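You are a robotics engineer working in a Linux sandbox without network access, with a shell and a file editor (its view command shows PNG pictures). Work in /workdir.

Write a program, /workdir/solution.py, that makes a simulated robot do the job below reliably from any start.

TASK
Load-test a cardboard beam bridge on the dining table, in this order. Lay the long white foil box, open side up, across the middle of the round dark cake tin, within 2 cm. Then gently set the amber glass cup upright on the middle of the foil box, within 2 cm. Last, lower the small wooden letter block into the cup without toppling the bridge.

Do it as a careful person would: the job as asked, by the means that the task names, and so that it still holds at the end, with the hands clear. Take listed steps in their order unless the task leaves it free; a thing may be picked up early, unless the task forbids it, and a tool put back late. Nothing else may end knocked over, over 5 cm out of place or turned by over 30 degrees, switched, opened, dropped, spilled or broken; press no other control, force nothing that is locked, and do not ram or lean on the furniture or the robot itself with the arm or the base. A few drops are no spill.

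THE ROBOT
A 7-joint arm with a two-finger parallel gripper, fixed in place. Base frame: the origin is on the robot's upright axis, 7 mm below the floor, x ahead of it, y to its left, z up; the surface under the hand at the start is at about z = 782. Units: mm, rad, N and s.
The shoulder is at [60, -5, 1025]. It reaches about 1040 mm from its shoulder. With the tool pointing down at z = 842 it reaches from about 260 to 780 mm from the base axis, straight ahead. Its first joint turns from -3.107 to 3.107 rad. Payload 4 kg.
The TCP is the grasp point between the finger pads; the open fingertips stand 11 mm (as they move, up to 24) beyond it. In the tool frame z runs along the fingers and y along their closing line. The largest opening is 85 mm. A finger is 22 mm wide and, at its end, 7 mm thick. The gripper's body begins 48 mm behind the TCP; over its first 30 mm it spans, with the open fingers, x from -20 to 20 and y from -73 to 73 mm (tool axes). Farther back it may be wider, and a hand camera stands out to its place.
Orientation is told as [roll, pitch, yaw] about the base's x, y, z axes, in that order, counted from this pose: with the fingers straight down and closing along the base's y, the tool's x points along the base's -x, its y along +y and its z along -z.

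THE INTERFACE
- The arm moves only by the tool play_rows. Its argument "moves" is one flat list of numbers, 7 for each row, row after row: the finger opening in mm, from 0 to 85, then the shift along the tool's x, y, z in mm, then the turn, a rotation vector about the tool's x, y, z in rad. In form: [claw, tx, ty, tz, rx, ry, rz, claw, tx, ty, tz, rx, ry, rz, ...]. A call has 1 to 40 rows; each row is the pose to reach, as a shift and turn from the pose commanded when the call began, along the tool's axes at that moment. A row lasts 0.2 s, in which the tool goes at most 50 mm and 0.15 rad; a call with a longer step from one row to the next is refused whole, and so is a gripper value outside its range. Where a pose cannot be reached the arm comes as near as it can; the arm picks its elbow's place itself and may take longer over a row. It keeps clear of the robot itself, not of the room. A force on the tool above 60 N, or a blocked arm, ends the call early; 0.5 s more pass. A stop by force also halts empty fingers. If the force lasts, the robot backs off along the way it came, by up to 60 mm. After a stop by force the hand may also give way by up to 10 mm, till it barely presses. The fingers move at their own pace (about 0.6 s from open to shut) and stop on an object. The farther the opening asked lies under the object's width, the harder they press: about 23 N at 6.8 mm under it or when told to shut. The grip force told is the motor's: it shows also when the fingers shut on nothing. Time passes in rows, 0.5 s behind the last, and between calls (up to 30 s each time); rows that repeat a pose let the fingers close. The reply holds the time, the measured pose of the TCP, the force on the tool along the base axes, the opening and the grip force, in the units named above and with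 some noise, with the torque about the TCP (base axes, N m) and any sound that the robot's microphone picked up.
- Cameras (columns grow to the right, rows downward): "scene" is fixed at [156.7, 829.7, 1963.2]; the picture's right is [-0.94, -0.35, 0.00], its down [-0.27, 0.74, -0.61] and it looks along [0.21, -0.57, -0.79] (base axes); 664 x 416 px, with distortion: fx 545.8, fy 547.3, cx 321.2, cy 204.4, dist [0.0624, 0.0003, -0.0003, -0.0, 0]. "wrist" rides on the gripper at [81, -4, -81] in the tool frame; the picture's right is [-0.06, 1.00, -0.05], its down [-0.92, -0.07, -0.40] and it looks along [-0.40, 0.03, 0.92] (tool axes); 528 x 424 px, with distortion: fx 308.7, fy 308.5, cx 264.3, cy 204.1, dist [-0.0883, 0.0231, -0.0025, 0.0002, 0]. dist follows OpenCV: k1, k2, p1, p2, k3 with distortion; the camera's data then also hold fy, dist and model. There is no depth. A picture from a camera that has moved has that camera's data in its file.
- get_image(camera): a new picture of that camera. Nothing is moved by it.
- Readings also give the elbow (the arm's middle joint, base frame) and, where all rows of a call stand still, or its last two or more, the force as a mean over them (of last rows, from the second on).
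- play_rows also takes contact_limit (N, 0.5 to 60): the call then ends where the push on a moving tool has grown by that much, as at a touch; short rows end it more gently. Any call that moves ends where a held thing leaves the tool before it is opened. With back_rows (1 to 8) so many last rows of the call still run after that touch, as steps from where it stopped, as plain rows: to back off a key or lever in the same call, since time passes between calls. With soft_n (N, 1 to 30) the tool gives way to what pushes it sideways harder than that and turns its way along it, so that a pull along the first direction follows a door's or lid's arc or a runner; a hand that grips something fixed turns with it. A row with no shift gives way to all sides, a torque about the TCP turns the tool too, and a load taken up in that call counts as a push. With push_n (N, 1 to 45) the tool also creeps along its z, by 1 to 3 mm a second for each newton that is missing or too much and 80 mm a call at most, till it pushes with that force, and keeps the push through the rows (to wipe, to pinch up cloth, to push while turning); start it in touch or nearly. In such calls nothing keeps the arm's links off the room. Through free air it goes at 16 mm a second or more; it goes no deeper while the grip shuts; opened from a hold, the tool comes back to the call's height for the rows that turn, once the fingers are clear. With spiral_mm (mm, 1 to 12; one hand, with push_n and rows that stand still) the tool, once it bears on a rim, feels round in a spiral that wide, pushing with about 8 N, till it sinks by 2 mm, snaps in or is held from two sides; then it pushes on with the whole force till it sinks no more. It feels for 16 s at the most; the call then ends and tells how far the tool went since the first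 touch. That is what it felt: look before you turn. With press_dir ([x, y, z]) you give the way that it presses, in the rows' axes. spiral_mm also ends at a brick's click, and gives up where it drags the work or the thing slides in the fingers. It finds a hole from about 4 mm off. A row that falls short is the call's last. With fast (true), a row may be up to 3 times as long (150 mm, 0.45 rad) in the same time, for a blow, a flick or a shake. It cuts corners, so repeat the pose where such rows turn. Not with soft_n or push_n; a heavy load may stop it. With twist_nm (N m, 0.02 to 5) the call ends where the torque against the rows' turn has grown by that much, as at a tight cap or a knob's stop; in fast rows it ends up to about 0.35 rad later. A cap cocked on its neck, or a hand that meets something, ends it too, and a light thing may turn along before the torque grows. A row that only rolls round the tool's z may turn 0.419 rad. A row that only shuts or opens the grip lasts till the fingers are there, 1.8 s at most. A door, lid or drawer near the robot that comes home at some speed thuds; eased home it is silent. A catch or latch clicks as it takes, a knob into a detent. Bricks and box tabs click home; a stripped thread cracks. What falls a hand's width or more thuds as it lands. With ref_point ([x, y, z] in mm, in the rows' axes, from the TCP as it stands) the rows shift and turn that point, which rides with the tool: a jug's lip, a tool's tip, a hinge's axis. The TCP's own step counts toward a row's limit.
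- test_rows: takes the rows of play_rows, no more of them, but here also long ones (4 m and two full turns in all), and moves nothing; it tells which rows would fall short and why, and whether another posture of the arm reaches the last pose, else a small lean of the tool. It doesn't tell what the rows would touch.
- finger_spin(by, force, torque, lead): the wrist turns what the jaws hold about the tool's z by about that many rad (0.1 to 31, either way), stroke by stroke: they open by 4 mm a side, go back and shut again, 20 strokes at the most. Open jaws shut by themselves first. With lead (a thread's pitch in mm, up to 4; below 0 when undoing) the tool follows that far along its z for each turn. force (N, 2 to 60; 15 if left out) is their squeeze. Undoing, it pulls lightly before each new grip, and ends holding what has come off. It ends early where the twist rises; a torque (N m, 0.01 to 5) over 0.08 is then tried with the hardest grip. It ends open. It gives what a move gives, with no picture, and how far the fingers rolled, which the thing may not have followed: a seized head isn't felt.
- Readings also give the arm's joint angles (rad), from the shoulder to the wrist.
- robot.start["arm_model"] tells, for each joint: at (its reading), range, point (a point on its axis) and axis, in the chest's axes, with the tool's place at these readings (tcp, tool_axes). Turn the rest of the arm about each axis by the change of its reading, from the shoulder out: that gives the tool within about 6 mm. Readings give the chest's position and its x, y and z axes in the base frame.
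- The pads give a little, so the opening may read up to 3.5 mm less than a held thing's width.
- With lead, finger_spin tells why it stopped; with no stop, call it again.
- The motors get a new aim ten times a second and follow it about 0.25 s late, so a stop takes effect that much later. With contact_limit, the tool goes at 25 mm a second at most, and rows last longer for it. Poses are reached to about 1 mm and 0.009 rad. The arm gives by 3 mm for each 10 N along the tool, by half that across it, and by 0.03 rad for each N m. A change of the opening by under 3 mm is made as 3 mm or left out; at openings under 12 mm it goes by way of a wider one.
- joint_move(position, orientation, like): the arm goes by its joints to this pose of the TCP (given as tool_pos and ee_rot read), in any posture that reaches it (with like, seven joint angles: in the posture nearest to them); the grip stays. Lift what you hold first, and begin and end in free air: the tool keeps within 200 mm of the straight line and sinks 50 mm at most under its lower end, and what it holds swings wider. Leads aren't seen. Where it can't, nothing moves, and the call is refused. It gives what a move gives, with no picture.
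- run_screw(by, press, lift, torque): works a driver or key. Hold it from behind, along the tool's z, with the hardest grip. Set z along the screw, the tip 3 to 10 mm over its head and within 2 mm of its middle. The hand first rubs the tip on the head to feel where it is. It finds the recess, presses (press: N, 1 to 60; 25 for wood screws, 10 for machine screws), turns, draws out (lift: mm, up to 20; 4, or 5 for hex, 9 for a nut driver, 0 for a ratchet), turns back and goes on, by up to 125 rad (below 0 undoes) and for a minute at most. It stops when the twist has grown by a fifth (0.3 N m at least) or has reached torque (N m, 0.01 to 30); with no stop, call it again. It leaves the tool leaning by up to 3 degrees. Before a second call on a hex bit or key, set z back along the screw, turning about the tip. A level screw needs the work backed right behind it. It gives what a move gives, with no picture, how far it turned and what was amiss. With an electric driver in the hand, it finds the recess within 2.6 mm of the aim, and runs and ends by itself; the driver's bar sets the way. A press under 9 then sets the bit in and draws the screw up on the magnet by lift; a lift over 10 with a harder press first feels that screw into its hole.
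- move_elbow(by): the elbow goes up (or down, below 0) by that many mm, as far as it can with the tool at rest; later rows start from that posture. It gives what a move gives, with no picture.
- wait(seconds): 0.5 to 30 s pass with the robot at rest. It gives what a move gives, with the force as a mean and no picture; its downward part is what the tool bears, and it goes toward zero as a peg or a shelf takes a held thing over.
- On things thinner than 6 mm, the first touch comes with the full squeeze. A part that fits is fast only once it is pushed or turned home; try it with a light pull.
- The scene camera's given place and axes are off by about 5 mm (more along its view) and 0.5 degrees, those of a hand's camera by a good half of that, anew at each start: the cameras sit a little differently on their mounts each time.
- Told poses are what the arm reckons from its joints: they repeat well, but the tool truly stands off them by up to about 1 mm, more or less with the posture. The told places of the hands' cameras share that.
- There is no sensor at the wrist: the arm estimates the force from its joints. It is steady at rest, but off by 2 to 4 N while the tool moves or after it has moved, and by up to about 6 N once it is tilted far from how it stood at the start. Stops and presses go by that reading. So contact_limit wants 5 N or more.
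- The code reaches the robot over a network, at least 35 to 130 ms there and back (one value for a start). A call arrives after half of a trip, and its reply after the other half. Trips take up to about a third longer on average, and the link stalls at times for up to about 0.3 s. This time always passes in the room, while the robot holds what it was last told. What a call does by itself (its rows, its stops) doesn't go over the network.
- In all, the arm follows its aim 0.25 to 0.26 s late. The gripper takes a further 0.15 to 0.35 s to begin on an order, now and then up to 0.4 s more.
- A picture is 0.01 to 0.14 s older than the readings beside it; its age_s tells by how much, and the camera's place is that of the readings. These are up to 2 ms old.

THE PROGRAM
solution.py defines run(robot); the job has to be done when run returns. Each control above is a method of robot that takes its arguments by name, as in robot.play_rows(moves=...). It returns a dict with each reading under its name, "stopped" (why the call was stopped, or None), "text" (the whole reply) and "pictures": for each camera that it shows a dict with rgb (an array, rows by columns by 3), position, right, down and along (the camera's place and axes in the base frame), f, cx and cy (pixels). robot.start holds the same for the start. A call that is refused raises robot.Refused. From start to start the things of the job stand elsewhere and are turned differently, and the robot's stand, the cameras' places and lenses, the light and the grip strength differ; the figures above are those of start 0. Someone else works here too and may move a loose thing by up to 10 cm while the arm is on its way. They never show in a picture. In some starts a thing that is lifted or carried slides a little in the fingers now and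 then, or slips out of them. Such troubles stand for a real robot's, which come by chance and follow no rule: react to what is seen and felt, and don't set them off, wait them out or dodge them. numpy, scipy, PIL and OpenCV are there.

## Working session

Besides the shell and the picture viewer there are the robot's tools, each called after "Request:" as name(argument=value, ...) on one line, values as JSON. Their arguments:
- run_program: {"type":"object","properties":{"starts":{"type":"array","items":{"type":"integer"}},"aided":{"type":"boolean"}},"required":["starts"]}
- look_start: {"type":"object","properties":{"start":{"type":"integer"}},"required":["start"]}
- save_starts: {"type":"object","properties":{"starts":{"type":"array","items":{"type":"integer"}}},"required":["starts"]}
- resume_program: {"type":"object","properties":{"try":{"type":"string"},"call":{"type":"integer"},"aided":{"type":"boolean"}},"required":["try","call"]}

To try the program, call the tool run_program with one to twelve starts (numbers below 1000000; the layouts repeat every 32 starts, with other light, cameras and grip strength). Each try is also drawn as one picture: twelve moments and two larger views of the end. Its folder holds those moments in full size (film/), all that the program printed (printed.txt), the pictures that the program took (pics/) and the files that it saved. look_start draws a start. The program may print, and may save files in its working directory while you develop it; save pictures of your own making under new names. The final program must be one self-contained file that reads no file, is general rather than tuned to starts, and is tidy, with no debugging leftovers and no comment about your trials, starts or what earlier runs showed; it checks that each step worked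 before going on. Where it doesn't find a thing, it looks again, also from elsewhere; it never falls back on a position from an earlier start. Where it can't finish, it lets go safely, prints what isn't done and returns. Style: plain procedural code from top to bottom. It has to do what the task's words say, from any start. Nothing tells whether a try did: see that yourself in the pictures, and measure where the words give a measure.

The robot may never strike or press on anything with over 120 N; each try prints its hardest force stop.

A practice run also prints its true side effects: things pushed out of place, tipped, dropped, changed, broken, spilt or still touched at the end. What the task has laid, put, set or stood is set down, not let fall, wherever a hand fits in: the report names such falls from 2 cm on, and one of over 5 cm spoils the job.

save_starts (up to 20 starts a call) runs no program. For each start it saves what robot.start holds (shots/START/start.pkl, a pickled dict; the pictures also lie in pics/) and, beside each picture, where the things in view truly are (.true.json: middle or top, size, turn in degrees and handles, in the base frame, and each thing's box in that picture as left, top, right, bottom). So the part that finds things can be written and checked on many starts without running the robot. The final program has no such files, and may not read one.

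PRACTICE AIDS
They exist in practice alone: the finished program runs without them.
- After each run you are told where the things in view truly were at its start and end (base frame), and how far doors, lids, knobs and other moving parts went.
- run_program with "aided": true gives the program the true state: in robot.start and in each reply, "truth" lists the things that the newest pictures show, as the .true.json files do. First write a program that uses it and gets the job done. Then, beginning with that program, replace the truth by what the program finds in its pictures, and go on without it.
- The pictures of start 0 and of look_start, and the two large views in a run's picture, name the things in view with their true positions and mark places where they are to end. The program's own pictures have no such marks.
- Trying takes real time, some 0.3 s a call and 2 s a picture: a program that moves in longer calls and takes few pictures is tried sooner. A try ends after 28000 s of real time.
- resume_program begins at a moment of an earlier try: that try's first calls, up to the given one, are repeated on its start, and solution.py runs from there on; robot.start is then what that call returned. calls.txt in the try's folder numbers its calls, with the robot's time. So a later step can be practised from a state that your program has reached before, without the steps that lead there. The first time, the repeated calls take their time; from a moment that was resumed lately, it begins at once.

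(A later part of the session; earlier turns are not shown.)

Request:
run_program(starts=[239,240,241,242,243,244,245,246,48213,190551,602774,917309])

```text
start 239: the program ran to its end; ended at 222 s after 116 calls; force stops 0; side effects: none; picture: runs/028_start239/film.png
truly, at the start (base frame, mm): kitchen foil box middle [483.0, 20.0, 801.0], turned -114.0 degrees; cake tin middle [524.0, 418.0, 809.0], turned -96.0 degrees; ribbed glass cup middle [630.0, -57.0, 818.0], turned -103.0 degrees; letter block middle [604.0, 133.0, 794.0], turned -44.0 degrees; wooden place mat middle [563.0, 44.0, 774.0], turned -85.0 degrees
truly, at the end (base frame, mm): kitchen foil box middle [525.0, 419.0, 871.0], turned 42.0 degrees; cake tin middle [524.0, 418.0, 809.0], turned -96.0 degrees; ribbed glass cup middle [529.0, 429.0, 936.0], turned 48.0 degrees; letter block middle [517.0, 418.0, 917.0], turned 48.0 degrees
Setback: the box slipped out of the fingers.
Setback: the block has moved.
Done. Off the middle: box 2 mm, cup 4 mm, block 3 mm.

start 240: the program ran to its end; ended at 165 s after 81 calls; force stops 0; side effects: none; picture: runs/028_start240/film.png
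truly, at the start (base frame, mm): kitchen foil box middle [503.0, -24.0, 810.0], turned -84.0 degrees; cake tin middle [550.0, 351.0, 819.0], turned -112.0 degrees; ribbed glass cup middle [637.0, -121.0, 827.0], turned -109.0 degrees; letter block middle [611.0, 83.0, 804.0], turned 71.0 degrees
truly, at the end (base frame, mm): kitchen foil box middle [551.0, 351.0, 880.0], turned 36.0 degrees; cake tin middle [550.0, 351.0, 819.0], turned -112.0 degrees; ribbed glass cup middle [555.0, 357.0, 945.0], turned 38.0 degrees; letter block middle [542.0, 344.0, 927.0], turned 128.0 degrees
Done. Off the middle: box 2 mm, cup 2 mm, block 2 mm.

start 241: the program ran to its end; ended at 191 s after 94 calls; force stops 0; side effects: none; picture: runs/028_start241/film.png
truly, at the start (base frame, mm): kitchen foil box middle [546.0, 95.0, 809.0], turned -86.0 degrees; cake tin middle [535.0, 460.0, 817.0], turned 4.0 degrees; ribbed glass cup middle [693.0, 17.0, 826.0], turned -102.0 degrees; letter block middle [662.0, 204.0, 803.0], turned -179.0 degrees
truly, at the end (base frame, mm): kitchen foil box middle [537.0, 463.0, 879.0], turned 44.0 degrees; cake tin middle [536.0, 461.0, 817.0], turned 4.0 degrees; ribbed glass cup middle [541.0, 468.0, 944.0], turned 42.0 degrees; letter block middle [527.0, 456.0, 925.0], turned -137.0 degrees
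truly, parts that move: right table leaf slides from 0 (shut) to 250 (open) mm: 0 at the start, 0 to 0 on the way, 0 at the end; left table leaf slides from 0 (shut) to 250 (open) mm: 0 at the start, 0 to 0 on the way, 0 at the end
Setback: the block has moved.
Done. Off the middle: box 2 mm, cup 1 mm, block 1 mm.

start 242: the program ran to its end; ended at 161 s after 79 calls; force stops 0; side effects: none; picture: runs/028_start242/film.png
truly, at the start (base frame, mm): kitchen foil box middle [479.0, 61.0, 805.0], turned 94.0 degrees; cake tin middle [466.0, 419.0, 813.0], turned -169.0 degrees; ribbed glass cup middle [628.0, -15.0, 822.0], turned -102.0 degrees; letter block middle [596.0, 183.0, 798.0], turned 47.0 degrees; wooden place mat middle [558.0, 85.0, 778.0], turned -84.0 degrees
truly, at the end (base frame, mm): kitchen foil box middle [465.0, 418.0, 875.0], turned -134.0 degrees; cake tin middle [466.0, 419.0, 813.0], turned -169.0 degrees; ribbed glass cup middle [474.0, 424.0, 940.0], turned 45.0 degrees; letter block middle [461.0, 411.0, 921.0], turned 46.0 degrees
truly, parts that move: left table leaf slides from 0 (shut) to 250 (open) mm: 0 at the start, 0 to 0 on the way, 0 at the end
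Done. Off the middle: box 1 mm, cup 2 mm, block 1 mm.

start 243: the program ran to its end; ended at 197 s after 97 calls; force stops 0; side effects: none; picture: runs/028_start243/film.png
truly, at the start (base frame, mm): kitchen foil box middle [502.0, 65.0, 796.0], turned -102.0 degrees; cake tin middle [568.0, 427.0, 804.0], turned 75.0 degrees; ribbed glass cup middle [656.0, -40.0, 813.0], turned -104.0 degrees; letter block middle [624.0, 175.0, 789.0], turned -48.0 degrees
truly, at the end (base frame, mm): kitchen foil box middle [574.0, 433.0, 865.0], turned 40.0 degrees; cake tin middle [568.0, 427.0, 804.0], turned 75.0 degrees; ribbed glass cup middle [578.0, 442.0, 930.0], turned 40.0 degrees; letter block middle [564.0, 432.0, 912.0], turned -52.0 degrees
truly, parts that move: left table leaf slides from 0 (shut) to 250 (open) mm: 0 at the start, 0 to 0 on the way, 0 at the end
Setback: the box slipped out of the fingers.
Done. Off the middle: box 8 mm, cup 3 mm, block 2 mm.

start 244: the program ran to its end; ended at 151 s after 79 calls; force stops 0; side effects: none; picture: runs/028_start244/film.png
truly, at the start (base frame, mm): kitchen foil box middle [469.0, 9.0, 802.0], turned -105.0 degrees; cake tin middle [535.0, 372.0, 811.0], turned -13.0 degrees; ribbed glass cup middle [608.0, -111.0, 819.0], turned -111.0 degrees; letter block middle [611.0, 88.0, 796.0], turned -151.0 degrees; preserve jar middle [457.0, -304.0, 838.0], turned 33.0 degrees; wooden place mat middle [561.0, 15.0, 776.0], turned -93.0 degrees
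truly, at the end (base frame, mm): kitchen foil box middle [537.0, 376.0, 872.0], turned 38.0 degrees; cake tin middle [535.0, 372.0, 811.0], turned -13.0 degrees; ribbed glass cup middle [542.0, 384.0, 937.0], turned 38.0 degrees; letter block middle [529.0, 375.0, 919.0], turned -142.0 degrees
Done. Off the middle: box 3 mm, cup 3 mm, block 3 mm.

start 245: the program ran to its end; ended at 156 s after 81 calls; force stops 0; side effects: none; picture: runs/028_start245/film.png
truly, at the start (base frame, mm): kitchen foil box middle [471.0, 69.0, 795.0], turned -97.0 degrees; cake tin middle [511.0, 423.0, 803.0], turned -175.0 degrees; ribbed glass cup middle [622.0, -18.0, 812.0], turned -103.0 degrees; letter block middle [598.0, 180.0, 788.0], turned -52.0 degrees; gas cylinder middle [553.0, -245.0, 933.0], turned 4.0 degrees; wooden place mat middle [552.0, 88.0, 768.0], turned -85.0 degrees
truly, at the end (base frame, mm): kitchen foil box middle [511.0, 425.0, 864.0], turned 44.0 degrees; cake tin middle [511.0, 423.0, 803.0], turned -175.0 degrees; ribbed glass cup middle [511.0, 426.0, 929.0], turned 46.0 degrees; letter block middle [498.0, 413.0, 911.0], turned -44.0 degrees
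truly, parts that move: right table leaf slides from 0 (shut) to 250 (open) mm: 0 at the start, 0 to 0 on the way, 0 at the end; left table leaf slides from 0 (shut) to 250 (open) mm: 0 at the start, 0 to 0 on the way, 0 at the end
Done. Off the middle: box 3 mm, cup 4 mm, block 1 mm.

start 246: the program ran to its end; ended at 163 s after 79 calls; force stops 0; side effects: none; picture: runs/028_start246/film.png
truly, at the start (base frame, mm): kitchen foil box middle [553.0, -47.0, 805.0], turned 73.0 degrees; cake tin middle [602.0, 345.0, 814.0], turned 17.0 degrees; ribbed glass cup middle [676.0, -148.0, 823.0], turned -112.0 degrees; letter block middle [668.0, 50.0, 799.0], turned 16.0 degrees
truly, at the end (base frame, mm): kitchen foil box middle [600.0, 343.0, 876.0], turned -148.0 degrees; cake tin middle [602.0, 345.0, 814.0], turned 17.0 degrees; ribbed glass cup middle [606.0, 345.0, 941.0], turned 33.0 degrees; letter block middle [590.0, 336.0, 922.0], turned 34.0 degrees
Done. Off the middle: box 3 mm, cup 1 mm, block 0 mm.

start 48213: the program ran to its end; ended at 178 s after 97 calls; force stops 0; side effects: none; picture: runs/028_start48213/film.png
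truly, at the start (base frame, mm): kitchen foil box middle [471.0, 69.0, 795.0], turned -97.0 degrees; cake tin middle [511.0, 423.0, 803.0], turned -175.0 degrees; ribbed glass cup middle [622.0, -18.0, 812.0], turned -103.0 degrees; letter block middle [598.0, 180.0, 788.0], turned -52.0 degrees; gas cylinder middle [553.0, -245.0, 933.0], turned 4.0 degrees; wooden place mat middle [552.0, 88.0, 768.0], turned -85.0 degrees
truly, at the end (base frame, mm): kitchen foil box middle [511.0, 427.0, 864.0], turned 44.0 degrees; cake tin middle [511.0, 423.0, 803.0], turned -175.0 degrees; ribbed glass cup middle [514.0, 437.0, 929.0], turned 47.0 degrees; letter block middle [502.0, 428.0, 911.0], turned -42.0 degrees
truly, parts that move: right table leaf slides from 0 (shut) to 250 (open) mm: 0 at the start, 0 to 0 on the way, 0 at the end
Setback: the box slipped out of the fingers.
Done. Off the middle: box 4 mm, cup 4 mm, block 4 mm.

start 190551: the program ran to its end; ended at 231 s after 120 calls; force stops 0; side effects: none; picture: runs/028_start190551/film.png
truly, at the start (base frame, mm): kitchen foil box middle [476.0, 28.0, 812.0], turned -105.0 degrees; cake tin middle [511.0, 401.0, 821.0], turned -118.0 degrees; ribbed glass cup middle [612.0, -61.0, 829.0], turned -110.0 degrees; letter block middle [591.0, 134.0, 806.0], turned 73.0 degrees
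truly, at the end (base frame, mm): kitchen foil box middle [513.0, 402.0, 882.0], turned 42.0 degrees; cake tin middle [511.0, 401.0, 821.0], turned -118.0 degrees; ribbed glass cup middle [515.0, 408.0, 947.0], turned 48.0 degrees; letter block middle [503.0, 395.0, 929.0], turned 138.0 degrees
truly, parts that move: right table leaf slides from 0 (shut) to 250 (open) mm: 0 at the start, 0 to 0 on the way, 0 at the end; left table leaf slides from 0 (shut) to 250 (open) mm: 0 at the start, 0 to 0 on the way, 0 at the end
Setback: the box slipped out of the fingers.
Setback: the block has moved.
Done. Off the middle: box 1 mm, cup 1 mm, block 1 mm.

start 602774: the program ran to its end; ended at 160 s after 79 calls; force stops 0; side effects: none; picture: runs/028_start602774/film.png
truly, at the start (base frame, mm): kitchen foil box middle [553.0, -47.0, 805.0], turned 73.0 degrees; cake tin middle [602.0, 345.0, 814.0], turned 17.0 degrees; ribbed glass cup middle [676.0, -148.0, 823.0], turned -112.0 degrees; letter block middle [668.0, 50.0, 799.0], turned 16.0 degrees
truly, at the end (base frame, mm): kitchen foil box middle [601.0, 345.0, 876.0], turned -147.0 degrees; cake tin middle [602.0, 345.0, 814.0], turned 17.0 degrees; ribbed glass cup middle [609.0, 351.0, 941.0], turned 34.0 degrees; letter block middle [594.0, 343.0, 922.0], turned 33.0 degrees
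Done. Off the middle: box 1 mm, cup 2 mm, block 2 mm.

start 917309: the program ran to its end; ended at 179 s after 98 calls; force stops 0; side effects: none; picture: runs/028_start917309/film.png
truly, at the start (base frame, mm): kitchen foil box middle [505.0, -100.0, 805.0], turned -107.0 degrees; cake tin middle [622.0, 202.0, 813.0], turned -113.0 degrees; ribbed glass cup middle [631.0, -219.0, 822.0], turned -114.0 degrees; letter block middle [625.0, -22.0, 798.0], turned -55.0 degrees; soy sauce bottle middle [456.0, -405.0, 870.0], turned -73.0 degrees; wooden place mat middle [586.0, -99.0, 778.0], turned -96.0 degrees
truly, at the end (base frame, mm): kitchen foil box middle [623.0, 204.0, 875.0], turned 20.0 degrees; cake tin middle [622.0, 202.0, 813.0], turned -113.0 degrees; ribbed glass cup middle [629.0, 207.0, 940.0], turned 20.0 degrees; letter block middle [613.0, 201.0, 921.0], turned 19.0 degrees; dried grass bouquet middle [904.0, -113.0, 1133.0], turned -96.0 degrees
truly, parts that move: right table leaf slides from 0 (shut) to 250 (open) mm: 0 at the start, 0 to 0 on the way, 0 at the end; left table leaf slides from 0 (shut) to 250 (open) mm: 0 at the start, 0 to 0 on the way, 0 at the end
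Setback: the block has moved.
Done. Off the middle: box 3 mm, cup 1 mm, block 1 mm.
```

```bash
cd /workdir && cmp final.py solution.py && echo same; grep -n "#" solution.py | grep -v -- "-----"; grep -c "truth\|open(\|pickle" solution.py; cat runs/02[678]_*/printed.txt | grep -v "^Done" | sort | uniq -c
```

```text
same
28:CUP_MIDDLE = 11.0  # from the bowl's axis toward the handle
29:DEEPEST_IN_CUP = 49.0  # the TCP's least height over the cup's foot; any lower, the gripper wedges in the rim
30:TOLERANCE = 20.0  # how far a thing may end off its seat
31:RELAY_FROM = 9.0  # a thing that has just been laid farther off than this is laid again
34:# Per thing: camera distance for a close look, height of the last look before the grasp,
35:# and the fingers' gap on the way in, on the thing and on the way out.
147:# Per thing: the yaws that the coarse search tries, how far the fine fit may change each entry of the pose,
148:# and how far it looks for the outline in each of its passes.
154:# Per thing: least score of the coarse search, and least share of the outline that the fine fit has to confirm.
270:        pose[3] = azimuth(pose)  # the bridge is to point away from the robot
291:                # The last three unknowns let the camera sit turned a little on its mount.
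314:        freedom[2] = 0  # one distant view of its two long edges tells little about its height
635:        set_grip(robot, 13)  # loosen first, so that the inner finger doesn't drag the cup along
0
     10 Setback: the block has moved.
      4 Setback: the box slipped out of the fingers.
```

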